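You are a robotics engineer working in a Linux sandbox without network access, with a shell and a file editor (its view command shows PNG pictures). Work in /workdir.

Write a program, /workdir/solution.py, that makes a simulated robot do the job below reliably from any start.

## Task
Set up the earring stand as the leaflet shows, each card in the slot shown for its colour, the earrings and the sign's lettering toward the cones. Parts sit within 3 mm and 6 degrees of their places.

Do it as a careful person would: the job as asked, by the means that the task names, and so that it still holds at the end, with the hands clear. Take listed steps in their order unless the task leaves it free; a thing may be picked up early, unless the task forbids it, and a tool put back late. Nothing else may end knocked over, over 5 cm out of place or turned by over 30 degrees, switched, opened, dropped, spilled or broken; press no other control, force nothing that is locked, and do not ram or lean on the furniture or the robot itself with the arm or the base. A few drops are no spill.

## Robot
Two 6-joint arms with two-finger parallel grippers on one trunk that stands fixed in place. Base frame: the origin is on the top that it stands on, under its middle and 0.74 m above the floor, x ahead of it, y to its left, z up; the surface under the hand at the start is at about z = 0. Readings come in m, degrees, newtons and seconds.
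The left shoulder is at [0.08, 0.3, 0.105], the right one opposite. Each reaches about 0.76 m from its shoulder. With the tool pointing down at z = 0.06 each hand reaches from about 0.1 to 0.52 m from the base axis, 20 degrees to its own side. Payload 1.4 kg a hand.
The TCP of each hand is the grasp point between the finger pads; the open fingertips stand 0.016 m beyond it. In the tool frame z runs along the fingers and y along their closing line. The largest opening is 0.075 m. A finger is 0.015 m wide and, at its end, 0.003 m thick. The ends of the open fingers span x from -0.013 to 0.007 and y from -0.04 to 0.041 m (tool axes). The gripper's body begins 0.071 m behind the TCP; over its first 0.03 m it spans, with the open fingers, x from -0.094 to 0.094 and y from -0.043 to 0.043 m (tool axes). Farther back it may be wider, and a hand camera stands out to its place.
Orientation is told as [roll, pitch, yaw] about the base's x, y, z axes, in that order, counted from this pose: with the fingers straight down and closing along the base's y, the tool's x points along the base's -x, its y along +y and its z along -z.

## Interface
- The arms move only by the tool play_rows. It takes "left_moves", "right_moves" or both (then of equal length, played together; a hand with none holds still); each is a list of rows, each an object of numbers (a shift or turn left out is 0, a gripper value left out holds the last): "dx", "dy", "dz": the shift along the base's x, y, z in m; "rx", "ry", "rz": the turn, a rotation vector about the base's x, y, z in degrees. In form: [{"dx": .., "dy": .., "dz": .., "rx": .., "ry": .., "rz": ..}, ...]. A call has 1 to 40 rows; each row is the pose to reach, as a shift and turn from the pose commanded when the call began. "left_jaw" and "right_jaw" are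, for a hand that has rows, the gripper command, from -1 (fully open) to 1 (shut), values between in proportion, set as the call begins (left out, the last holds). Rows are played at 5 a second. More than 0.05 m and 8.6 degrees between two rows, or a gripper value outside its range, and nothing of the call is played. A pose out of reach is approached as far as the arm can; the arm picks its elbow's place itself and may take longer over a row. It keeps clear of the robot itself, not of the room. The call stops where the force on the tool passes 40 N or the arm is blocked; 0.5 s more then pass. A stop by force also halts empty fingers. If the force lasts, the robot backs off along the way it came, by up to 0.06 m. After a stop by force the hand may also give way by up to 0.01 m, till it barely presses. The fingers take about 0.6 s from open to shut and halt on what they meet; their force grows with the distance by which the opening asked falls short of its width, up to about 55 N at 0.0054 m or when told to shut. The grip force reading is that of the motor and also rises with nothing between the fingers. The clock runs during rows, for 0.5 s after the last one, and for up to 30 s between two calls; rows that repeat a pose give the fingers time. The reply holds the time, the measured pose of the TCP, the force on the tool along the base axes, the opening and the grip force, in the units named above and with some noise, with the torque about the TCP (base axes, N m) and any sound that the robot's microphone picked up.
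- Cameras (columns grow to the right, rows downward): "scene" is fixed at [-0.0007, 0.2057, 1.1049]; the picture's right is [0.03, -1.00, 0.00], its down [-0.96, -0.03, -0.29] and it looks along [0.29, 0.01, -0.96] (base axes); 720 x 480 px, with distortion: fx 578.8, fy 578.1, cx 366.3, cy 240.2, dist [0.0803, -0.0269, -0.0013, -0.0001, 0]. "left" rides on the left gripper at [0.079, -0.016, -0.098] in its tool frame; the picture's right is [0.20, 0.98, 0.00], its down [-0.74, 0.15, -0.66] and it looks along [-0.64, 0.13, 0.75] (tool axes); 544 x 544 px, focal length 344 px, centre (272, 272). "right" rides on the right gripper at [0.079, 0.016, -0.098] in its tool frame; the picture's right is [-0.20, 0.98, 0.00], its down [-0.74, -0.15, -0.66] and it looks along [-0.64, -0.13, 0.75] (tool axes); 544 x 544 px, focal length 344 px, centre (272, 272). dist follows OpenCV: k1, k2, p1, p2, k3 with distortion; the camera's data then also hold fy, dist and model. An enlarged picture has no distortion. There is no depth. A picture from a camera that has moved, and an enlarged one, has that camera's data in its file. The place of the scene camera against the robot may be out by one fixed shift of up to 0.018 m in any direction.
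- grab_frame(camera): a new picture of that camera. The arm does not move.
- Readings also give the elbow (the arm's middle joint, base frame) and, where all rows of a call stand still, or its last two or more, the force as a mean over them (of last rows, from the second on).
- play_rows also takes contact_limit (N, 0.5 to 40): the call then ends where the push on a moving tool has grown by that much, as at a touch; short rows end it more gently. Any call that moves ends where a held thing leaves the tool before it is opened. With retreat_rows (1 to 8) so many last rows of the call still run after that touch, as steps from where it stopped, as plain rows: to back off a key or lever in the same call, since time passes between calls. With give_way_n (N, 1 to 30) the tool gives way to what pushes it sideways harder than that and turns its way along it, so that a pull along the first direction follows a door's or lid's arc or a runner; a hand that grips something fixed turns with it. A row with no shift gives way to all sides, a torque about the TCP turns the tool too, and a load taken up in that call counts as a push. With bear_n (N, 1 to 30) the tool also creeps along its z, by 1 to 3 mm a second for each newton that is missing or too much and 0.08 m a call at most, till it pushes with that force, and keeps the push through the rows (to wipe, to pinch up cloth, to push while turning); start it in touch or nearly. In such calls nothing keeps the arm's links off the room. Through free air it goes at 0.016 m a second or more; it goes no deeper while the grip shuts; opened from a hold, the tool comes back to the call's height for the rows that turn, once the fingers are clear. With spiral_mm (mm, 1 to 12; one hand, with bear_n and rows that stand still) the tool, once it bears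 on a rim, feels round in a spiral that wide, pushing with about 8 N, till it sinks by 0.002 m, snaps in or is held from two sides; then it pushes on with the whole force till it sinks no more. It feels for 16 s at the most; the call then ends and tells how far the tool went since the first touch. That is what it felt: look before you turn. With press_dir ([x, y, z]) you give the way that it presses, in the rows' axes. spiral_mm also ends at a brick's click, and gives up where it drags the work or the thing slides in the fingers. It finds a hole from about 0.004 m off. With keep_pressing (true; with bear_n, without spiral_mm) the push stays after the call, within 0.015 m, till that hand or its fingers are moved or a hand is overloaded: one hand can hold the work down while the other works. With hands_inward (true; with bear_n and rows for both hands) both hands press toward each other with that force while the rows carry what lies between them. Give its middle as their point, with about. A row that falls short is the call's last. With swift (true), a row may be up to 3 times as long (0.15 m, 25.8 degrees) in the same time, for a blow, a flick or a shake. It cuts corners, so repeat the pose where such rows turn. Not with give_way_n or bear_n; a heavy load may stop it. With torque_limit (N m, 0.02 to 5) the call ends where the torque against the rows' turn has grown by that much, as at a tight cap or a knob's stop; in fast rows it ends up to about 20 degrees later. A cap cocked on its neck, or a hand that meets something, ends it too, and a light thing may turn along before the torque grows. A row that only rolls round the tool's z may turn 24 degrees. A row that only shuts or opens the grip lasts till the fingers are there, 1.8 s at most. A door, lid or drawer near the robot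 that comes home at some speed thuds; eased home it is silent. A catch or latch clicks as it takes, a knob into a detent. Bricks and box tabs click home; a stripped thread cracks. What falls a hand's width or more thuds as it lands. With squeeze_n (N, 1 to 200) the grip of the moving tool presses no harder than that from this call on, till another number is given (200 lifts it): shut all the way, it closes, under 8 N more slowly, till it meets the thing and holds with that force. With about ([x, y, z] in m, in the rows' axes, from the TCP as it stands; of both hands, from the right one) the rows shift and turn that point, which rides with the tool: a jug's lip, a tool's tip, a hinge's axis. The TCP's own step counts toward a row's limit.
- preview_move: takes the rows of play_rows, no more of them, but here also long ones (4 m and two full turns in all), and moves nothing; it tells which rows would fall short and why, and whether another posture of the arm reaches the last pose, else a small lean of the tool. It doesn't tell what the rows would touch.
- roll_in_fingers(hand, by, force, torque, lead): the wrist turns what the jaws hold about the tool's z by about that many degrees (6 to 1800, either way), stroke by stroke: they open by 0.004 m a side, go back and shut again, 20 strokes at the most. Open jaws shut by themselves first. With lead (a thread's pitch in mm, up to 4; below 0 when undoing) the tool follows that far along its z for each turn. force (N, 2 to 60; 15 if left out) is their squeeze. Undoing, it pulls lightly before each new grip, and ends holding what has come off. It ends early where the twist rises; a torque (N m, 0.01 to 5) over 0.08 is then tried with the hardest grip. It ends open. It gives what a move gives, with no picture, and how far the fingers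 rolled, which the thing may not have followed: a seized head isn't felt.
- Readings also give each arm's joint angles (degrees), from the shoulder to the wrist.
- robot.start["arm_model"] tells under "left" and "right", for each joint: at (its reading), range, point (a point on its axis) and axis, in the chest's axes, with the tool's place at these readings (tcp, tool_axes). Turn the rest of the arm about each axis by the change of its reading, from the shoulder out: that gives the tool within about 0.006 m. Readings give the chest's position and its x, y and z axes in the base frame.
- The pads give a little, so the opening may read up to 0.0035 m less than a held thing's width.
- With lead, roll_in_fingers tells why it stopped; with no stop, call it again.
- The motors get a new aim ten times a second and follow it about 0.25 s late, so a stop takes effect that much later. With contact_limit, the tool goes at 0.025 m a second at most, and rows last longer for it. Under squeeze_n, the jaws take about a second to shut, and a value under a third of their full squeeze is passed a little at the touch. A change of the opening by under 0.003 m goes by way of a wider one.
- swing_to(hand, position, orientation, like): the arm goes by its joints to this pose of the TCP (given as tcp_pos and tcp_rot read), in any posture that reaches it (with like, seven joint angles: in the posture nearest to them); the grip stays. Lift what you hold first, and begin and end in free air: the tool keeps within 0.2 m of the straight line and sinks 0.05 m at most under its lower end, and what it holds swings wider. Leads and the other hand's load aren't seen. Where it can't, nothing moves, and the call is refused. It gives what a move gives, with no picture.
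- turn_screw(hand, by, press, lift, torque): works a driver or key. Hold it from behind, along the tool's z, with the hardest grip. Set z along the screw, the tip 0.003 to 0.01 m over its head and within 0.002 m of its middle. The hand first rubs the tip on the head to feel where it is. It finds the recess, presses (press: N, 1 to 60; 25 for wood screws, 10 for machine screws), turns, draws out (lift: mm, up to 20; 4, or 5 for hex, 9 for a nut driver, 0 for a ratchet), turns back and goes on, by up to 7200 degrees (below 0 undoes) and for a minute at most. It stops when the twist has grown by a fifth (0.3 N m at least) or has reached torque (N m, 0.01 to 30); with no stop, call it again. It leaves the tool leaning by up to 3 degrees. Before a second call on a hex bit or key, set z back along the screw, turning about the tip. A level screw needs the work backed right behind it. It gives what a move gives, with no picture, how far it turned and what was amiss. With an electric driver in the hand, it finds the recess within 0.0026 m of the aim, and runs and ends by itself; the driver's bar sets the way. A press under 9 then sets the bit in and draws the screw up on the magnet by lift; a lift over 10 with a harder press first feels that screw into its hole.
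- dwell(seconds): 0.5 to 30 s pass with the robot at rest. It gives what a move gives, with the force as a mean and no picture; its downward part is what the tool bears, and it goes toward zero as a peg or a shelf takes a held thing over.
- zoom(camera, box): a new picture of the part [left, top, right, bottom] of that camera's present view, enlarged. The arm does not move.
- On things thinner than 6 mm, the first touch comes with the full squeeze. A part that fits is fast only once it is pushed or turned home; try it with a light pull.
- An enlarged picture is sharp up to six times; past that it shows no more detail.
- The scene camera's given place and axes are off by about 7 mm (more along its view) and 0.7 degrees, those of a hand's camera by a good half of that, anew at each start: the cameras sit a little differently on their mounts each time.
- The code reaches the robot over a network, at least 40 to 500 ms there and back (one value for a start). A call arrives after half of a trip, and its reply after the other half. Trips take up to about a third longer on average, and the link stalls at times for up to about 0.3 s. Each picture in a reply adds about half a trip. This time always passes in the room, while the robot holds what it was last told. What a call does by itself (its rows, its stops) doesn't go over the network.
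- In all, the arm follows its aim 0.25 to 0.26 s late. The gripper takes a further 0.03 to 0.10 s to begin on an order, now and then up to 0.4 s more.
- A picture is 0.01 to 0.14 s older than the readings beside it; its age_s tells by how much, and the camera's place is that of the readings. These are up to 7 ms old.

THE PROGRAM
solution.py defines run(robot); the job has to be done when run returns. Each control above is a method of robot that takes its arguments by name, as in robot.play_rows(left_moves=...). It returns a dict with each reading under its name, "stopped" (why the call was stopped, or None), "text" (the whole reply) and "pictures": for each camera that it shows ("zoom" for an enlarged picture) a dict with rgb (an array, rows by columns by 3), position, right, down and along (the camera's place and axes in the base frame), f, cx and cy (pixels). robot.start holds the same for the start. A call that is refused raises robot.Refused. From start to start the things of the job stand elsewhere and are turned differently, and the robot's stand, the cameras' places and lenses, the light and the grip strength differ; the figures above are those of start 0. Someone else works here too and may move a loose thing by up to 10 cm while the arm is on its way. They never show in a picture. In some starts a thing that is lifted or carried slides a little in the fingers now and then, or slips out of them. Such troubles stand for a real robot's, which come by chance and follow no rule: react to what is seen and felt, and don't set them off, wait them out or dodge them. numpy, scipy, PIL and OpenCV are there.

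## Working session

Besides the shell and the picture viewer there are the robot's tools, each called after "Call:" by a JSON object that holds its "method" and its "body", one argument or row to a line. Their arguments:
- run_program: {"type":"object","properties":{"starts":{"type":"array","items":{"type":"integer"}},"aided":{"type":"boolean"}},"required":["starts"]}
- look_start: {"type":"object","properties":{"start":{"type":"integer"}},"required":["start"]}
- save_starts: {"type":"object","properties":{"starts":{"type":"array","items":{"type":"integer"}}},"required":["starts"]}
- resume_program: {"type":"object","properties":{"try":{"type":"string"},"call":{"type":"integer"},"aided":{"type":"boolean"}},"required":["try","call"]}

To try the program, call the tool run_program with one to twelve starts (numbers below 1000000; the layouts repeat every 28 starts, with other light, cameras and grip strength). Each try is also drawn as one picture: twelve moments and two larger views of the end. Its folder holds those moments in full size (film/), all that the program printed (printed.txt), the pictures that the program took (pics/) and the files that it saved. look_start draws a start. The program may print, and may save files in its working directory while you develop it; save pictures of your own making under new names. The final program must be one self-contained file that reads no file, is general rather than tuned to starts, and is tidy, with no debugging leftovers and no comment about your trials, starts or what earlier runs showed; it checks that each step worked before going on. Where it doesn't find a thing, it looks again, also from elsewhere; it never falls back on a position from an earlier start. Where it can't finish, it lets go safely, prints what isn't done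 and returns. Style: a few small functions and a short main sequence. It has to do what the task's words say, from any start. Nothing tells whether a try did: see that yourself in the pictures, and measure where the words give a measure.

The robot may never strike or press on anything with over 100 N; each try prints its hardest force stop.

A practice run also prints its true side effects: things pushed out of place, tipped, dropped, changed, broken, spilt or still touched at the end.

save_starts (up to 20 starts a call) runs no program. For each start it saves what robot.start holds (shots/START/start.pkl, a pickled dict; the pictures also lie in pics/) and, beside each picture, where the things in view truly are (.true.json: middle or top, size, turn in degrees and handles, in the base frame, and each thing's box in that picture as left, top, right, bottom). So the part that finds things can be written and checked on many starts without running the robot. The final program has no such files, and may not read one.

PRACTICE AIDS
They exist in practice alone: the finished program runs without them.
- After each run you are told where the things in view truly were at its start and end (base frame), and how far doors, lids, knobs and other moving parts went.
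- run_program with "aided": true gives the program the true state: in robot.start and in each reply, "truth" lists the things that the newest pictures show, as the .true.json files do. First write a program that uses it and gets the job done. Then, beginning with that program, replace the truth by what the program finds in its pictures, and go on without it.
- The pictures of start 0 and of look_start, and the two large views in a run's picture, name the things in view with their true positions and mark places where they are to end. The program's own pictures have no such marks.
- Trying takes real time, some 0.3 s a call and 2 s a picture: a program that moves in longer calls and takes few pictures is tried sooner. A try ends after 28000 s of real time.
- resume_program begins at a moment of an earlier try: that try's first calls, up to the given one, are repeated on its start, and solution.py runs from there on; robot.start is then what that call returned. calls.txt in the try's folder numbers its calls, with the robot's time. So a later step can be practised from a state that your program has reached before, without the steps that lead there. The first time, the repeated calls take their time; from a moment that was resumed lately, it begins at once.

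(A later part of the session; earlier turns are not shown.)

Call:
{"method": "run_program", "body": {
  "starts": [169,171,173,175,179,181,183,185,187,189]
}}

```text
start 169: the program ran to its end; ended at 1038 s after 508 calls; force stops 0; side effects: none; picture: runs/025_start169/film.png
truly, at the start (base frame, m): slate plinth middle [0.287, 0.054, 0.018], turned -90.0 degrees; stepped side middle [0.447, 0.43, 0.112], turned 0.0 degrees; slotted rail middle [0.575, 0.404, 0.013], turned 71.0 degrees; ring cone middle [0.285, -0.298, 0.036], turned -60.0 degrees; stepped side middle [0.447, 0.286, 0.112], turned 0.0 degrees; slotted rail middle [0.137, 0.143, 0.013], turned -93.0 degrees; ring cone middle [0.458, -0.034, 0.027], turned -171.0 degrees; red display card middle [0.408, -0.288, 0.044], turned -90.0 degrees; white display card middle [0.328, -0.344, 0.044], turned -90.0 degrees; green display card middle [0.408, -0.176, 0.044], turned -90.0 degrees; pink display card middle [0.328, -0.232, 0.044], turned -90.0 degrees; yellow display card middle [0.328, -0.288, 0.044], turned -90.0 degrees; blue display card middle [0.408, -0.344, 0.044], turned -90.0 degrees; black display card middle [0.408, -0.232, 0.044], turned -90.0 degrees; earring sign middle [0.377, 0.355, 0.033], turned -90.0 degrees; card board middle [0.339, -0.26, 0.012], turned -90.0 degrees
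truly, at the end (base frame, m): slate plinth middle [0.287, 0.054, 0.018], turned -90.0 degrees; stepped side middle [0.311, 0.174, 0.107], turned -91.0 degrees; slotted rail middle [0.32, 0.053, 0.11], turned -91.0 degrees; ring cone middle [0.221, 0.11, 0.049], turned 19.0 degrees; stepped side middle [0.309, -0.066, 0.107], turned -91.0 degrees; slotted rail middle [0.272, 0.054, 0.06], turned -91.0 degrees; ring cone middle [0.221, -0.002, 0.049], turned 64.0 degrees; red display card middle [0.267, 0.139, 0.093], turned -91.0 degrees; white display card middle [0.267, 0.082, 0.093], turned -91.0 degrees; green display card middle [0.266, 0.026, 0.093], turned -91.0 degrees; pink display card middle [0.266, -0.029, 0.093], turned -91.0 degrees; yellow display card middle [0.316, 0.137, 0.143], turned -91.0 degrees; blue display card middle [0.318, 0.082, 0.143], turned -91.0 degrees; orange display card middle [0.314, 0.025, 0.143], turned -91.0 degrees; black display card middle [0.313, -0.03, 0.143], turned -91.0 degrees; earring sign middle [0.358, 0.054, 0.203], turned -91.0 degrees
The stand is set up.

start 171: the program ran to its end; ended at 970 s after 528 calls; force stops 0; side effects: none; picture: runs/025_start171/film.png
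truly, at the start (base frame, m): slate plinth middle [0.338, 0.247, 0.018], turned 12.0 degrees; stepped side middle [0.45, 0.62, 0.112], turned 0.0 degrees; slotted rail middle [0.327, 0.574, 0.022], turned -93.0 degrees; ring cone middle [0.277, -0.271, 0.011], turned -79.0 degrees; stepped side middle [0.45, 0.476, 0.112], turned 0.0 degrees; slotted rail middle [0.159, 0.469, 0.019], turned -3.0 degrees; ring cone middle [0.393, -0.218, 0.027], turned -144.0 degrees; red display card middle [0.408, -0.088, 0.044], turned -90.0 degrees; white display card middle [0.328, -0.144, 0.044], turned -90.0 degrees; green display card middle [0.408, 0.024, 0.044], turned -90.0 degrees; pink display card middle [0.328, -0.032, 0.044], turned -90.0 degrees; yellow display card middle [0.328, -0.088, 0.044], turned -90.0 degrees; blue display card middle [0.408, -0.144, 0.044], turned -90.0 degrees; orange display card middle [0.328, 0.024, 0.044], turned -90.0 degrees; black display card middle [0.408, -0.032, 0.044], turned -90.0 degrees; earring sign middle [0.38, 0.545, 0.033], turned -90.0 degrees
truly, at the end (base frame, m): slate plinth middle [0.338, 0.247, 0.018], turned 12.0 degrees; stepped side middle [0.451, 0.294, 0.107], turned 12.0 degrees; slotted rail middle [0.332, 0.279, 0.11], turned -168.0 degrees; ring cone middle [0.407, 0.194, 0.049], turned 147.0 degrees; stepped side middle [0.216, 0.244, 0.107], turned 12.0 degrees; slotted rail middle [0.341, 0.232, 0.06], turned 12.0 degrees; ring cone middle [0.297, 0.17, 0.049], turned -135.0 degrees; red display card middle [0.261, 0.209, 0.093], turned 12.0 degrees; white display card middle [0.315, 0.221, 0.093], turned 12.0 degrees; green display card middle [0.369, 0.233, 0.093], turned 12.0 degrees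; pink display card middle [0.424, 0.244, 0.093], turned 12.0 degrees; yellow display card middle [0.251, 0.255, 0.143], turned 12.0 degrees; blue display card middle [0.306, 0.268, 0.143], turned 12.0 degrees; orange display card middle [0.361, 0.279, 0.143], turned 12.0 degrees; black display card middle [0.415, 0.292, 0.143], turned 13.0 degrees; earring sign middle [0.324, 0.316, 0.203], turned 12.0 degrees
The stand is set up.

start 173: the program ran to its end; ended at 1613 s after 678 calls; force stops 0; side effects: none; picture: runs/025_start173/film.png
truly, at the start (base frame, m): slate plinth middle [0.266, 0.14, 0.018], turned 6.0 degrees; stepped side middle [0.445, 0.527, 0.112], turned -4.0 degrees; slotted rail middle [0.412, 0.573, 0.022], turned -91.0 degrees; ring cone middle [0.467, 0.121, 0.027], turned -112.0 degrees; stepped side middle [0.436, 0.383, 0.112], turned -4.0 degrees; slotted rail middle [0.182, 0.512, 0.013], turned -95.0 degrees; ring cone middle [0.458, -0.335, 0.027], turned 166.0 degrees; red display card middle [0.408, -0.188, 0.044], turned -90.0 degrees; white display card middle [0.328, -0.244, 0.044], turned -90.0 degrees; green display card middle [0.408, -0.076, 0.044], turned -90.0 degrees; pink display card middle [0.328, -0.132, 0.044], turned -90.0 degrees; yellow display card middle [0.328, -0.188, 0.044], turned -90.0 degrees; blue display card middle [0.408, -0.244, 0.044], turned -90.0 degrees; orange display card middle [0.328, -0.076, 0.044], turned -90.0 degrees; black display card middle [0.408, -0.132, 0.044], turned -90.0 degrees; earring sign middle [0.37, 0.456, 0.033], turned -94.0 degrees
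truly, at the end (base frame, m): slate plinth middle [0.266, 0.14, 0.018], turned 6.0 degrees; stepped side middle [0.383, 0.176, 0.107], turned 6.0 degrees; slotted rail middle [0.268, 0.125, 0.06], turned -174.0 degrees; ring cone middle [0.217, 0.068, 0.049], turned 40.0 degrees; stepped side middle [0.144, 0.15, 0.107], turned 6.0 degrees; slotted rail middle [0.263, 0.173, 0.11], turned -174.0 degrees; ring cone middle [0.328, 0.081, 0.049], turned 35.0 degrees; red display card middle [0.186, 0.11, 0.093], turned 6.0 degrees; white display card middle [0.24, 0.117, 0.093], turned 6.0 degrees; green display card middle [0.296, 0.123, 0.093], turned 6.0 degrees; pink display card middle [0.352, 0.129, 0.093], turned 6.0 degrees; yellow display card middle [0.179, 0.158, 0.143], turned 6.0 degrees; blue display card middle [0.235, 0.164, 0.143], turned 6.0 degrees; orange display card middle [0.291, 0.17, 0.143], turned 6.0 degrees; black display card middle [0.347, 0.176, 0.143], turned 6.0 degrees; earring sign middle [0.258, 0.21, 0.203], turned 6.0 degrees
Trying again: the plinth isn't where it was
The stand is set up.

start 175: the program ran to its end; ended at 1190 s after 535 calls; force stops 0; side effects: none; picture: runs/025_start175/film.png
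truly, at the start (base frame, m): slate plinth middle [0.234, 0.039, 0.018], turned -150.0 degrees; stepped side middle [0.447, 0.43, 0.112], turned 0.0 degrees; slotted rail middle [0.309, 0.355, 0.022], turned -90.0 degrees; ring cone middle [0.37, -0.371, 0.036], turned 52.0 degrees; stepped side middle [0.447, 0.286, 0.112], turned 0.0 degrees; slotted rail middle [0.192, 0.387, 0.02], turned -108.0 degrees; ring cone middle [0.471, 0.042, 0.027], turned 145.0 degrees; red display card middle [0.408, -0.288, 0.044], turned -90.0 degrees; white display card middle [0.328, -0.344, 0.044], turned -90.0 degrees; green display card middle [0.408, -0.176, 0.044], turned -90.0 degrees; pink display card middle [0.328, -0.232, 0.044], turned -90.0 degrees; yellow display card middle [0.328, -0.288, 0.044], turned -90.0 degrees; blue display card middle [0.408, -0.344, 0.044], turned -90.0 degrees; orange display card middle [0.328, -0.176, 0.044], turned -90.0 degrees; black display card middle [0.408, -0.232, 0.044], turned -90.0 degrees; earring sign middle [0.377, 0.355, 0.033], turned -90.0 degrees
truly, at the end (base frame, m): slate plinth middle [0.234, 0.039, 0.018], turned -150.0 degrees; stepped side middle [0.141, -0.04, 0.107], turned -150.0 degrees; slotted rail middle [0.251, 0.011, 0.11], turned 30.0 degrees; ring cone middle [0.251, 0.124, 0.049], turned -87.0 degrees; stepped side middle [0.35, 0.079, 0.107], turned -150.0 degrees; slotted rail middle [0.227, 0.052, 0.06], turned -150.0 degrees; ring cone middle [0.153, 0.069, 0.049], turned -107.0 degrees; red display card middle [0.297, 0.098, 0.093], turned -150.0 degrees; white display card middle [0.249, 0.07, 0.093], turned -150.0 degrees; green display card middle [0.201, 0.043, 0.093], turned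 -150.0 degrees; pink display card middle [0.152, 0.015, 0.093], turned -150.0 degrees; yellow display card middle [0.321, 0.058, 0.143], turned -150.0 degrees; blue display card middle [0.273, 0.03, 0.143], turned -150.0 degrees; orange display card middle [0.223, 0.002, 0.143], turned -150.0 degrees; black display card middle [0.175, -0.026, 0.143], turned -151.0 degrees; earring sign middle [0.27, -0.022, 0.203], turned -150.0 degrees
Trying again: the rail isn't where it was
Trying again: the left arm was stopped: stopped in row 13 (left hand): the held thing left the tool; the commanded pose is now the measured one
Trying again: the right arm was stopped: stopped in row 13 (right hand): the held thing left the tool; the commanded pose is now the measured one
The stand is set up.

start 179: the program ran to its end; ended at 1682 s after 826 calls; force stops 0; side effects: none; picture: runs/025_start179/film.png
truly, at the start (base frame, m): slate plinth middle [0.29, 0.198, 0.018], turned -162.0 degrees; stepped side middle [0.412, 0.57, 0.112], turned -3.0 degrees; slotted rail middle [0.294, 0.615, 0.022], turned -95.0 degrees; stepped side middle [0.404, 0.427, 0.112], turned -3.0 degrees; slotted rail middle [0.046, 0.517, 0.013], turned -104.0 degrees; ring cone middle [0.173, 0.0, 0.036], turned 70.0 degrees; red display card middle [0.358, -0.138, 0.044], turned -90.0 degrees; white display card middle [0.278, -0.194, 0.044], turned -90.0 degrees; green display card middle [0.358, -0.026, 0.044], turned -90.0 degrees; pink display card middle [0.278, -0.082, 0.044], turned -90.0 degrees; yellow display card middle [0.278, -0.138, 0.044], turned -90.0 degrees; blue display card middle [0.358, -0.194, 0.044], turned -90.0 degrees; orange display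 card middle [0.278, -0.026, 0.044], turned -90.0 degrees; black display card middle [0.358, -0.082, 0.044], turned -90.0 degrees; earring sign middle [0.338, 0.499, 0.033], turned -93.0 degrees; earring stand leaflet middle [0.564, 0.19, 0.133], turned -90.0 degrees
truly, at the end (base frame, m): slate plinth middle [0.29, 0.198, 0.018], turned -162.0 degrees; stepped side middle [0.182, 0.139, 0.107], turned -162.0 degrees; slotted rail middle [0.3, 0.167, 0.11], turned -162.0 degrees; ring cone middle [0.323, 0.277, 0.049], turned 34.0 degrees; stepped side middle [0.411, 0.213, 0.107], turned -162.0 degrees; slotted rail middle [0.286, 0.212, 0.06], turned -162.0 degrees; ring cone middle [0.216, 0.243, 0.049], turned 156.0 degrees; red display card middle [0.363, 0.243, 0.093], turned -162.0 degrees; white display card middle [0.31, 0.225, 0.093], turned -162.0 degrees; green display card middle [0.257, 0.208, 0.093], turned -162.0 degrees; pink display card middle [0.205, 0.191, 0.093], turned -162.0 degrees; yellow display card middle [0.378, 0.197, 0.143], turned -162.0 degrees; blue display card middle [0.325, 0.18, 0.143], turned -162.0 degrees; orange display card middle [0.272, 0.163, 0.143], turned -162.0 degrees; black display card middle [0.219, 0.146, 0.143], turned -162.0 degrees; earring sign middle [0.311, 0.13, 0.203], turned -162.0 degrees
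Trying again: the black card didn't go in
Trying again: no way to its place was found for the cone
The stand is set up.

start 181: the program ran to its end; ended at 1294 s after 568 calls; force stops 0; side effects: none; picture: runs/025_start181/film.png
truly, at the start (base frame, m): slate plinth middle [0.304, 0.24, 0.018], turned -90.0 degrees; stepped side middle [0.451, 0.635, 0.112], turned 1.0 degrees; slotted rail middle [0.607, 0.607, 0.013], turned 82.0 degrees; ring cone middle [0.137, 0.17, 0.027], turned 31.0 degrees; stepped side middle [0.454, 0.491, 0.112], turned 1.0 degrees; slotted rail middle [0.154, 0.462, 0.019], turned -160.0 degrees; ring cone middle [0.438, 0.101, 0.027], turned 31.0 degrees; red display card middle [0.408, -0.088, 0.044], turned -90.0 degrees; white display card middle [0.328, -0.144, 0.044], turned -90.0 degrees; green display card middle [0.408, 0.024, 0.044], turned -90.0 degrees; pink display card middle [0.328, -0.032, 0.044], turned -90.0 degrees; yellow display card middle [0.328, -0.088, 0.044], turned -90.0 degrees; blue display card middle [0.408, -0.144, 0.044], turned -90.0 degrees; orange display card middle [0.328, 0.024, 0.044], turned -90.0 degrees; black display card middle [0.408, -0.032, 0.044], turned -90.0 degrees; earring sign middle [0.383, 0.559, 0.033], turned -89.0 degrees
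truly, at the end (base frame, m): slate plinth middle [0.304, 0.24, 0.018], turned -90.0 degrees; stepped side middle [0.327, 0.12, 0.107], turned -90.0 degrees; slotted rail middle [0.336, 0.241, 0.11], turned 90.0 degrees; ring cone middle [0.238, 0.184, 0.049], turned 2.0 degrees; stepped side middle [0.327, 0.36, 0.107], turned -90.0 degrees; slotted rail middle [0.288, 0.241, 0.06], turned 90.0 degrees; ring cone middle [0.238, 0.296, 0.049], turned -168.0 degrees; red display card middle [0.284, 0.325, 0.093], turned -90.0 degrees; white display card middle [0.284, 0.268, 0.093], turned -90.0 degrees; green display card middle [0.284, 0.213, 0.093], turned -90.0 degrees; pink display card middle [0.283, 0.157, 0.093], turned -90.0 degrees; yellow display card middle [0.332, 0.324, 0.143], turned -90.0 degrees; blue display card middle [0.331, 0.269, 0.143], turned -90.0 degrees; orange display card middle [0.331, 0.213, 0.143], turned -90.0 degrees; black display card middle [0.33, 0.156, 0.143], turned -90.0 degrees; earring sign middle [0.375, 0.24, 0.203], turned -90.0 degrees
The stand is set up.

start 183: the program ran to its end; ended at 992 s after 507 calls; force stops 0; side effects: none; picture: runs/025_start183/film.png
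truly, at the start (base frame, m): slate plinth middle [0.306, 0.082, 0.018], turned 10.0 degrees; stepped side middle [0.464, 0.457, 0.112], turned -6.0 degrees; slotted rail middle [0.315, 0.506, 0.022], turned -98.0 degrees; ring cone middle [0.547, -0.156, 0.011], turned 110.0 degrees; stepped side middle [0.451, 0.314, 0.112], turned -6.0 degrees; slotted rail middle [0.252, 0.402, 0.022], turned -96.0 degrees; ring cone middle [0.114, -0.139, 0.027], turned 113.0 degrees; red display card middle [0.408, -0.238, 0.044], turned -90.0 degrees; white display card middle [0.328, -0.294, 0.044], turned -90.0 degrees; green display card middle [0.408, -0.126, 0.044], turned -90.0 degrees; pink display card middle [0.328, -0.182, 0.044], turned -90.0 degrees; yellow display card middle [0.328, -0.238, 0.044], turned -90.0 degrees; blue display card middle [0.408, -0.294, 0.044], turned -90.0 degrees; orange display card middle [0.328, -0.126, 0.044], turned -90.0 degrees; black display card middle [0.408, -0.182, 0.044], turned -90.0 degrees; earring sign middle [0.387, 0.389, 0.033], turned -96.0 degrees
truly, at the end (base frame, m): slate plinth middle [0.306, 0.082, 0.018], turned 10.0 degrees; stepped side middle [0.42, 0.124, 0.107], turned 10.0 degrees; slotted rail middle [0.308, 0.066, 0.06], turned -171.0 degrees; ring cone middle [0.372, 0.026, 0.049], turned -171.0 degrees; stepped side middle [0.184, 0.084, 0.107], turned 10.0 degrees; slotted rail middle [0.301, 0.114, 0.11], turned -171.0 degrees; ring cone middle [0.261, 0.007, 0.049], turned 54.0 degrees; red display card middle [0.227, 0.048, 0.093], turned 9.0 degrees; white display card middle [0.281, 0.057, 0.093], turned 9.0 degrees; green display card middle [0.337, 0.066, 0.093], turned 9.0 degrees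; pink display card middle [0.392, 0.076, 0.093], turned 9.0 degrees; yellow display card middle [0.219, 0.095, 0.143], turned 9.0 degrees; blue display card middle [0.274, 0.105, 0.143], turned 9.0 degrees; orange display card middle [0.329, 0.114, 0.143], turned 9.0 degrees; black display card middle [0.385, 0.123, 0.143], turned 9.0 degrees; earring sign middle [0.295, 0.152, 0.203], turned 9.0 degrees
The stand is set up.

start 185: the program ran to its end; ended at 1535 s after 717 calls; force stops 0; side effects: none; picture: runs/025_start185/film.png
truly, at the start (base frame, m): slate plinth middle [0.284, 0.203, 0.018], turned 173.0 degrees; stepped side middle [0.447, 0.63, 0.112], turned 0.0 degrees; slotted rail middle [0.309, 0.555, 0.022], turned -90.0 degrees; ring cone middle [0.598, -0.172, 0.027], turned -12.0 degrees; stepped side middle [0.447, 0.486, 0.112], turned 0.0 degrees; slotted rail middle [0.142, 0.546, 0.019], turned -161.0 degrees; ring cone middle [0.144, -0.053, 0.027], turned 158.0 degrees; red display card middle [0.408, -0.088, 0.044], turned -90.0 degrees; white display card middle [0.328, -0.144, 0.044], turned -90.0 degrees; green display card middle [0.408, 0.024, 0.044], turned -90.0 degrees; pink display card middle [0.328, -0.032, 0.044], turned -90.0 degrees; yellow display card middle [0.328, -0.088, 0.044], turned -90.0 degrees; blue display card middle [0.408, -0.144, 0.044], turned -90.0 degrees; orange display card middle [0.328, 0.024, 0.044], turned -90.0 degrees; black display card middle [0.408, -0.032, 0.044], turned -90.0 degrees; earring sign middle [0.377, 0.555, 0.033], turned -90.0 degrees
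truly, at the end (base frame, m): slate plinth middle [0.284, 0.203, 0.018], turned 173.0 degrees; stepped side middle [0.162, 0.196, 0.107], turned 173.0 degrees; slotted rail middle [0.28, 0.171, 0.11], turned 173.0 degrees; ring cone middle [0.348, 0.261, 0.049], turned 45.0 degrees; stepped side middle [0.4, 0.166, 0.107], turned 173.0 degrees; slotted rail middle [0.286, 0.219, 0.06], turned 173.0 degrees; ring cone middle [0.237, 0.276, 0.049], turned -108.0 degrees; red display card middle [0.37, 0.213, 0.093], turned 173.0 degrees; white display card middle [0.314, 0.22, 0.093], turned 173.0 degrees; green display card middle [0.259, 0.227, 0.093], turned 173.0 degrees; pink display card middle [0.203, 0.235, 0.093], turned 173.0 degrees; yellow display card middle [0.364, 0.166, 0.143], turned 173.0 degrees; blue display card middle [0.308, 0.173, 0.143], turned 173.0 degrees; orange display card middle [0.253, 0.181, 0.143], turned 173.0 degrees; black display card middle [0.197, 0.187, 0.143], turned 173.0 degrees; earring sign middle [0.274, 0.133, 0.203], turned 173.0 degrees
Trying again: no way to its place was found for the cone
Trying again: the left arm was stopped: stopped in row 11 (left hand): the held thing left the tool; the commanded pose is now the measured one
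The stand is set up.

start 187: the program ran to its end; ended at 1662 s after 867 calls; force stops 0; side effects: none; picture: runs/025_start187/film.png
truly, at the start (base frame, m): slate plinth middle [0.304, 0.24, 0.018], turned -90.0 degrees; stepped side middle [0.447, 0.63, 0.112], turned 0.0 degrees; slotted rail middle [0.309, 0.555, 0.022], turned -90.0 degrees; ring cone middle [0.462, -0.139, 0.036], turned 97.0 degrees; stepped side middle [0.447, 0.486, 0.112], turned 0.0 degrees; slotted rail middle [0.151, 0.471, 0.019], turned 32.0 degrees; ring cone middle [0.168, 0.123, 0.027], turned -53.0 degrees; red display card middle [0.408, -0.088, 0.044], turned -90.0 degrees; white display card middle [0.328, -0.144, 0.044], turned -90.0 degrees; green display card middle [0.408, 0.024, 0.044], turned -90.0 degrees; pink display card middle [0.328, -0.032, 0.044], turned -90.0 degrees; yellow display card middle [0.328, -0.088, 0.044], turned -90.0 degrees; blue display card middle [0.408, -0.144, 0.044], turned -90.0 degrees; orange display card middle [0.328, 0.024, 0.044], turned -90.0 degrees; black display card middle [0.408, -0.032, 0.044], turned -90.0 degrees; earring sign middle [0.377, 0.555, 0.033], turned -90.0 degrees
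truly, at the end (base frame, m): slate plinth middle [0.304, 0.24, 0.018], turned -90.0 degrees; stepped side middle [0.326, 0.12, 0.107], turned -90.0 degrees; slotted rail middle [0.336, 0.24, 0.11], turned 90.0 degrees; ring cone middle [0.238, 0.184, 0.049], turned 80.0 degrees; stepped side middle [0.327, 0.36, 0.107], turned -90.0 degrees; slotted rail middle [0.289, 0.24, 0.06], turned -90.0 degrees; ring cone middle [0.238, 0.296, 0.049], turned 97.0 degrees; red display card middle [0.284, 0.325, 0.093], turned -90.0 degrees; white display card middle [0.284, 0.268, 0.093], turned -90.0 degrees; green display card middle [0.284, 0.213, 0.093], turned -90.0 degrees; pink display card middle [0.283, 0.156, 0.093], turned -90.0 degrees; yellow display card middle [0.331, 0.324, 0.143], turned -90.0 degrees; blue display card middle [0.33, 0.268, 0.143], turned -90.0 degrees; orange display card middle [0.331, 0.211, 0.143], turned -90.0 degrees; black display card middle [0.332, 0.156, 0.143], turned -90.0 degrees; earring sign middle [0.375, 0.239, 0.203], turned -90.0 degrees
Trying again: the side didn't go in
Trying again: the left arm was stopped: stopped in row 13 (left hand): the held thing left the tool; the commanded pose is now the measured one
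Trying again: the goal is blocked
Trying again: the hand didn't get to the blue card
Trying again: the cone isn't where it was
Trying again: the goal is out of reach
Trying again: the goal is out of reach
Trying again: the goal is out of reach
Trying again: the goal is out of reach
Trying again: the goal is out of reach
Trying again: the goal is out of reach
The stand is set up.

start 189: the program ran to its end; ended at 978 s after 489 calls; force stops 0; side effects: none; picture: runs/025_start189/film.png
truly, at the start (base frame, m): slate plinth middle [0.247, 0.05, 0.018], turned 21.0 degrees; stepped side middle [0.447, 0.43, 0.112], turned 0.0 degrees; slotted rail middle [0.309, 0.355, 0.022], turned -90.0 degrees; ring cone middle [0.29, -0.205, 0.036], turned 134.0 degrees; stepped side middle [0.447, 0.286, 0.112], turned 0.0 degrees; slotted rail middle [0.211, 0.426, 0.022], turned -75.0 degrees; ring cone middle [0.273, -0.276, 0.036], turned -77.0 degrees; red display card middle [0.408, -0.288, 0.044], turned -90.0 degrees; white display card middle [0.328, -0.344, 0.044], turned -90.0 degrees; green display card middle [0.408, -0.176, 0.044], turned -90.0 degrees; pink display card middle [0.328, -0.232, 0.044], turned -90.0 degrees; yellow display card middle [0.328, -0.288, 0.044], turned -90.0 degrees; blue display card middle [0.408, -0.344, 0.044], turned -90.0 degrees; orange display card middle [0.328, -0.176, 0.044], turned -90.0 degrees; black display card middle [0.408, -0.232, 0.044], turned -90.0 degrees; earring sign middle [0.377, 0.355, 0.033], turned -90.0 degrees
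truly, at the end (base frame, m): slate plinth middle [0.247, 0.05, 0.018], turned 21.0 degrees; stepped side middle [0.126, 0.029, 0.107], turned 21.0 degrees; slotted rail middle [0.251, 0.036, 0.06], turned 21.0 degrees; ring cone middle [0.322, 0.009, 0.049], turned -62.0 degrees; stepped side middle [0.35, 0.115, 0.107], turned 21.0 degrees; slotted rail middle [0.235, 0.081, 0.11], turned -159.0 degrees; ring cone middle [0.218, -0.032, 0.049], turned -109.0 degrees; red display card middle [0.175, 0.001, 0.093], turned 21.0 degrees; white display card middle [0.227, 0.021, 0.093], turned 21.0 degrees; green display card middle [0.279, 0.042, 0.093], turned 21.0 degrees; pink display card middle [0.331, 0.061, 0.093], turned 21.0 degrees; blue display card middle [0.21, 0.066, 0.143], turned 21.0 degrees; orange display card middle [0.263, 0.086, 0.143], turned 21.0 degrees; black display card middle [0.315, 0.106, 0.143], turned 21.0 degrees; earring sign middle [0.221, 0.116, 0.203], turned 21.0 degrees; card board middle [0.339, -0.26, 0.012], turned -90.0 degrees
The stand is set up.
```

```bash
cd /workdir; cp -r src src_c11; ls runs | tail -15; grep -h "LEAN\|STRAIGHTEN" runs/025*/log.txt | cut -c1-160 | tail -150
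```

```text
024_start170
024_start172
024_start174
024_start176
024_start178
025_start169
025_start171
025_start173
025_start175
025_start179
025_start181
025_start183
025_start185
025_start187
025_start189
[302|551|50] LEAN yel 3.3 blu 1.3 ora 1.5 bla 1.6
[397|682|63] LEAN yel 3.6 blu 0.9 ora 1.2 bla 1.6 red 2.6 whi 1.2 gre 1.6 pin 0.1
[477|808|76] LEAN review yel 5.5 blu -3.5 ora 2.4 bla 2.1 red 3.8 whi 2.2 gre 1.1 pin -0.3
[481|814|77] LEAN yel 5.9 blu -4.6 ora 1.6 bla 2.5 red 3.9 whi 2.2 gre 1.3 pin -0.3
[481|814|77] PRINT STRAIGHTEN yellow card
[496|835|79] LEAN yel 1.7 blu -4.6 ora 1.8 bla 2.6 red 3.8 whi 2.4 gre 1.3 pin -0.3
[500|841|81] LEAN yel 1.7 blu -4.7 ora 1.9 bla 2.7 red 4.0 whi 1.9 gre 1.5 pin -1.8
[507|850|82] LEAN review yel 2.6 blu -4.6 ora 2.5 bla 2.3 red 4.5 whi 1.8 gre 0.9 pin -0.1
[319|547|56] LEAN yel 2.3 blu 1.1 ora 2.3 bla 0.8
[422|672|68] LEAN yel 2.3 blu 0.8 ora 2.7 bla 0.6 red -0.1 whi 1.1 gre 0.9 pin 1.4
[526|851|85] LEAN review yel 2.6 blu 1.2 ora 3.0 bla 1.0 red -0.5 whi 1.1 gre 0.9 pin 1.6
[460|901|99] LEAN yel 2.3 blu 0.7 ora 1.1 bla 1.8
[586|1097|115] LEAN yel 2.7 blu 0.7 ora 1.6 bla 2.2 red 3.7 whi 0.4 gre 1.8 pin 2.9
[677|1264|135] LEAN review yel 3.5 blu 1.5 ora 3.0 bla 4.0 red 2.8 whi 1.5 gre 2.4 pin 3.5
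[290|548|60] LEAN yel 1.3 blu 2.8 ora 2.1 bla 0.1
[392|705|73] LEAN yel 2.2 blu 2.4 ora 3.1 bla 1.3 red 2.4 whi 0.5 gre 2.2 pin 0.6
[534|976|111] LEAN review yel 3.3 blu 2.8 ora 4.5 bla 3.2 red 1.6 whi 1.0 gre 1.0 pin 1.0
[423|814|86] LEAN yel 5.6 blu 4.0 ora 1.9 bla 1.3
[423|814|86] PRINT STRAIGHTEN yellow card
[437|829|88] LEAN yel 2.9 blu 3.7 ora 0.0 bla 0.5
[545|997|116] LEAN yel 3.7 blu 4.4 ora -0.1 bla -0.3 red 4.6 whi 5.2 gre 2.7 pin 1.7
[545|997|116] PRINT STRAIGHTEN white card
[560|1020|118] LEAN yel 3.7 blu 4.4 ora -0.1 bla -0.3 red 5.9 whi 4.9 gre 1.5 pin 0.5
[560|1020|118] PRINT STRAIGHTEN red card
[570|1031|119] PRINT STRAIGHTEN white card
[586|1049|122] LEAN yel 3.7 blu 4.5 ora -0.1 bla -0.3 red 1.6 whi -0.3 gre 3.7 pin 1.2
[702|1257|164] LEAN review yel 4.1 blu 5.8 ora 0.5 bla 0.2 red 0.5 whi 1.1 gre 4.5 pin 3.6
[706|1263|165] LEAN yel 5.6 blu 5.8 ora 2.1 bla 1.1 red 0.5 whi 1.1 gre 4.7 pin 3.7
[706|1263|165] PRINT STRAIGHTEN yellow card
[715|1274|166] PRINT STRAIGHTEN blue card
[729|1291|168] LEAN yel 4.4 blu 0.5 ora 4.9 bla 4.2 red 0.6 whi 1.0 gre 5.2 pin 3.9
[729|1291|168] PRINT STRAIGHTEN orange card
[745|1312|171] LEAN yel 4.8 blu 0.6 ora 0.7 bla 5.4 red 0.6 whi 1.0 gre 5.3 pin 4.0
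[745|1312|171] PRINT STRAIGHTEN yellow card
[756|1325|172] PRINT STRAIGHTEN black card
[774|1354|176] LEAN yel 1.0 blu 1.2 ora 0.6 bla 0.4 red 1.6 whi 0.9 gre 4.6 pin 4.2
[782|1366|179] LEAN review yel 0.3 blu 1.4 ora -0.2 bla -0.8 red 0.7 whi 1.1 gre 6.5 pin 4.3
[786|1373|180] LEAN yel 0.9 blu 1.0 ora 0.6 bla 0.2 red 0.7 whi 1.0 gre 6.6 pin 4.3
[790|1378|182] LEAN yel 1.3 blu 1.2 ora 0.8 bla 0.2 red 1.9 whi 0.2 gre 5.5 pin 4.2
[790|1378|182] PRINT STRAIGHTEN green card
[804|1398|185] LEAN yel 1.3 blu 1.3 ora 1.1 bla 0.5 red 1.8 whi 0.9 gre 0.5 pin 4.9
[804|1398|185] PRINT STRAIGHTEN pink card
[818|1419|187] LEAN yel 1.3 blu 1.3 ora 1.1 bla 0.3 red 2.1 whi 1.0 gre 1.5 pin 0.5
[825|1429|189] LEAN review yel 1.8 blu 1.4 ora 1.9 bla -1.2 red 0.7 whi 1.2 gre 1.6 pin 0.6
[298|592|55] LEAN yel 4.1 blu 0.8 ora 0.5 bla 1.2
[396|736|67] LEAN yel 4.5 blu 1.1 ora 0.4 bla 1.8 red 3.8 whi 2.1 gre 4.1 pin 0.5
[492|902|82] LEAN review yel 5.3 blu 2.9 ora 1.9 bla 3.9 red 4.6 whi 3.1 gre 5.5 pin 1.2
[496|910|84] LEAN yel 5.5 blu 1.9 ora 0.6 bla 3.0 red 4.9 whi 3.1 gre 5.7 pin 1.1
[496|910|84] PRINT STRAIGHTEN yellow card
[513|933|86] LEAN yel 1.5 blu 2.5 ora 0.8 bla 3.9 red 5.0 whi 3.5 gre 5.6 pin 1.1
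[517|941|88] LEAN yel 1.4 blu 2.4 ora 0.8 bla 3.9 red 5.3 whi 3.4 gre 6.0 pin 1.8
[517|941|88] PRINT STRAIGHTEN red card
[529|955|89] PRINT STRAIGHTEN green card
[546|980|92] LEAN yel 0.7 blu 2.7 ora 0.8 bla 4.0 red 0.2 whi 5.3 gre 0.0 pin 2.1
[546|980|92] PRINT STRAIGHTEN white card
[560|999|94] LEAN yel 0.7 blu 2.7 ora 0.8 bla 4.0 red 1.0 whi -0.2 gre 2.2 pin 1.8
[566|1009|96] LEAN review yel 0.7 blu 3.9 ora 1.1 bla 4.7 red 0.9 whi -0.3 gre 2.9 pin 1.9
[315|575|59] LEAN yel 3.1 blu 0.4 ora 0.8 bla 1.2
[414|716|72] LEAN yel 3.4 blu 0.3 ora 0.9 bla 1.3 red 2.8 whi 1.0 gre 0.1 pin 0.5
[506|852|89] LEAN review yel 4.4 blu 1.0 ora 2.2 bla 1.8 red 3.0 whi 1.8 gre 0.9 pin -0.3
[409|770|76] LEAN yel 5.3 blu 0.6 ora 2.2 bla 0.9
[409|770|76] PRINT STRAIGHTEN yellow card
[425|788|78] LEAN yel 2.2 blu 0.5 ora 1.7 bla 0.5
[570|1018|96] LEAN yel 2.7 blu 1.6 ora 2.0 bla 0.8 red 6.9 whi 1.5 gre -2.1 pin 1.8
[570|1018|96] PRINT STRAIGHTEN red card
[587|1041|100] LEAN yel 2.8 blu 1.6 ora 2.1 bla 1.2 red 2.0 whi 0.9 gre 1.8 pin 1.8
[716|1284|140] LEAN review yel 3.0 blu 3.3 ora 4.1 bla -0.0 red 1.6 whi 2.0 gre 1.8 pin 3.4
[434|776|73] LEAN yel 2.0 blu 5.7 ora 6.0 bla 4.7
[434|776|73] PRINT STRAIGHTEN blue card
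[448|793|74] PRINT STRAIGHTEN orange card
[464|806|75] PRINT STRAIGHTEN black card
[484|830|78] LEAN yel 4.9 blu 6.2 ora 5.6 bla 2.6
[484|830|78] PRINT STRAIGHTEN yellow card
[494|839|79] PRINT STRAIGHTEN blue card
[506|851|81] PRINT STRAIGHTEN orange card
[523|872|83] LEAN yel 2.0 blu 2.8 ora 0.7 bla 3.0
[624|996|97] LEAN yel 2.3 blu 3.2 ora 0.6 bla 3.7 red 4.1 whi -0.5 gre 3.9 pin -0.1
[737|1170|118] LEAN review yel 3.3 blu 4.8 ora 1.1 bla 5.8 red 4.7 whi 1.0 gre 6.0 pin 2.4
[741|1176|119] LEAN yel 4.0 blu 5.3 ora 0.8 bla 5.2 red 4.4 whi 1.1 gre 6.3 pin 2.4
[741|1176|119] PRINT STRAIGHTEN blue card
[749|1186|120] PRINT STRAIGHTEN black card
[765|1209|123] LEAN yel 3.1 blu 5.0 ora 1.1 bla 0.7 red 4.6 whi 1.1 gre 6.1 pin 2.5
[765|1209|123] PRINT STRAIGHTEN blue card
[777|1228|126] LEAN yel 3.6 blu 5.3 ora 1.2 bla 0.1 red 4.8 whi 1.2 gre 6.0 pin 2.5
[777|1228|126] PRINT STRAIGHTEN blue card
[788|1244|128] LEAN yel 3.9 blu 5.2 ora 1.3 bla 0.0 red 2.7 whi 0.9 gre 6.9 pin 2.0
[788|1244|128] PRINT STRAIGHTEN green card
[802|1259|131] LEAN yel 3.8 blu 5.3 ora 1.2 bla 0.0 red 3.4 whi 1.4 gre -0.7 pin 2.4
[808|1269|132] LEAN review yel 3.4 blu 5.3 ora 1.3 bla 1.7 red 4.0 whi 1.2 gre 1.0 pin 1.9
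[812|1275|134] LEAN yel 3.7 blu 5.4 ora 1.6 bla 0.5 red 3.8 whi 1.3 gre 0.8 pin 1.9
[812|1275|134] PRINT STRAIGHTEN blue card
[824|1293|136] LEAN yel 3.2 blu 5.5 ora 1.7 bla -0.0 red 3.8 whi 1.2 gre 0.9 pin 1.9
[824|1293|136] PRINT STRAIGHTEN blue card
[835|1309|139] LEAN yel 3.9 blu 6.0 ora 1.7 bla 0.1 red 3.7 whi 1.2 gre 1.0 pin 2.0
[835|1309|139] PRINT STRAIGHTEN blue card
[846|1327|143] LEAN yel 3.8 blu 5.9 ora 1.3 bla 0.1 red 5.3 whi 1.0 gre 0.7 pin 1.7
[846|1327|143] PRINT STRAIGHTEN red card
[860|1346|145] LEAN yel 3.7 blu 5.9 ora 1.3 bla 0.1 red 2.8 whi 1.0 gre 0.4 pin 1.9
[866|1356|147] LEAN review yel 3.8 blu 6.0 ora 1.4 bla 1.6 red 3.8 whi 1.0 gre 0.9 pin 1.9
[306|564|60] LEAN yel 2.0 blu 0.6 ora 2.1 bla 1.2
[408|701|73] LEAN yel 1.4 blu 0.8 ora 1.6 bla 2.1 red 1.5 whi 1.0 gre 1.7 pin -0.0
[488|828|86] LEAN review yel 2.2 blu 1.0 ora 2.6 bla 3.0 red 0.9 whi 1.9 gre 1.7 pin 1.2
```

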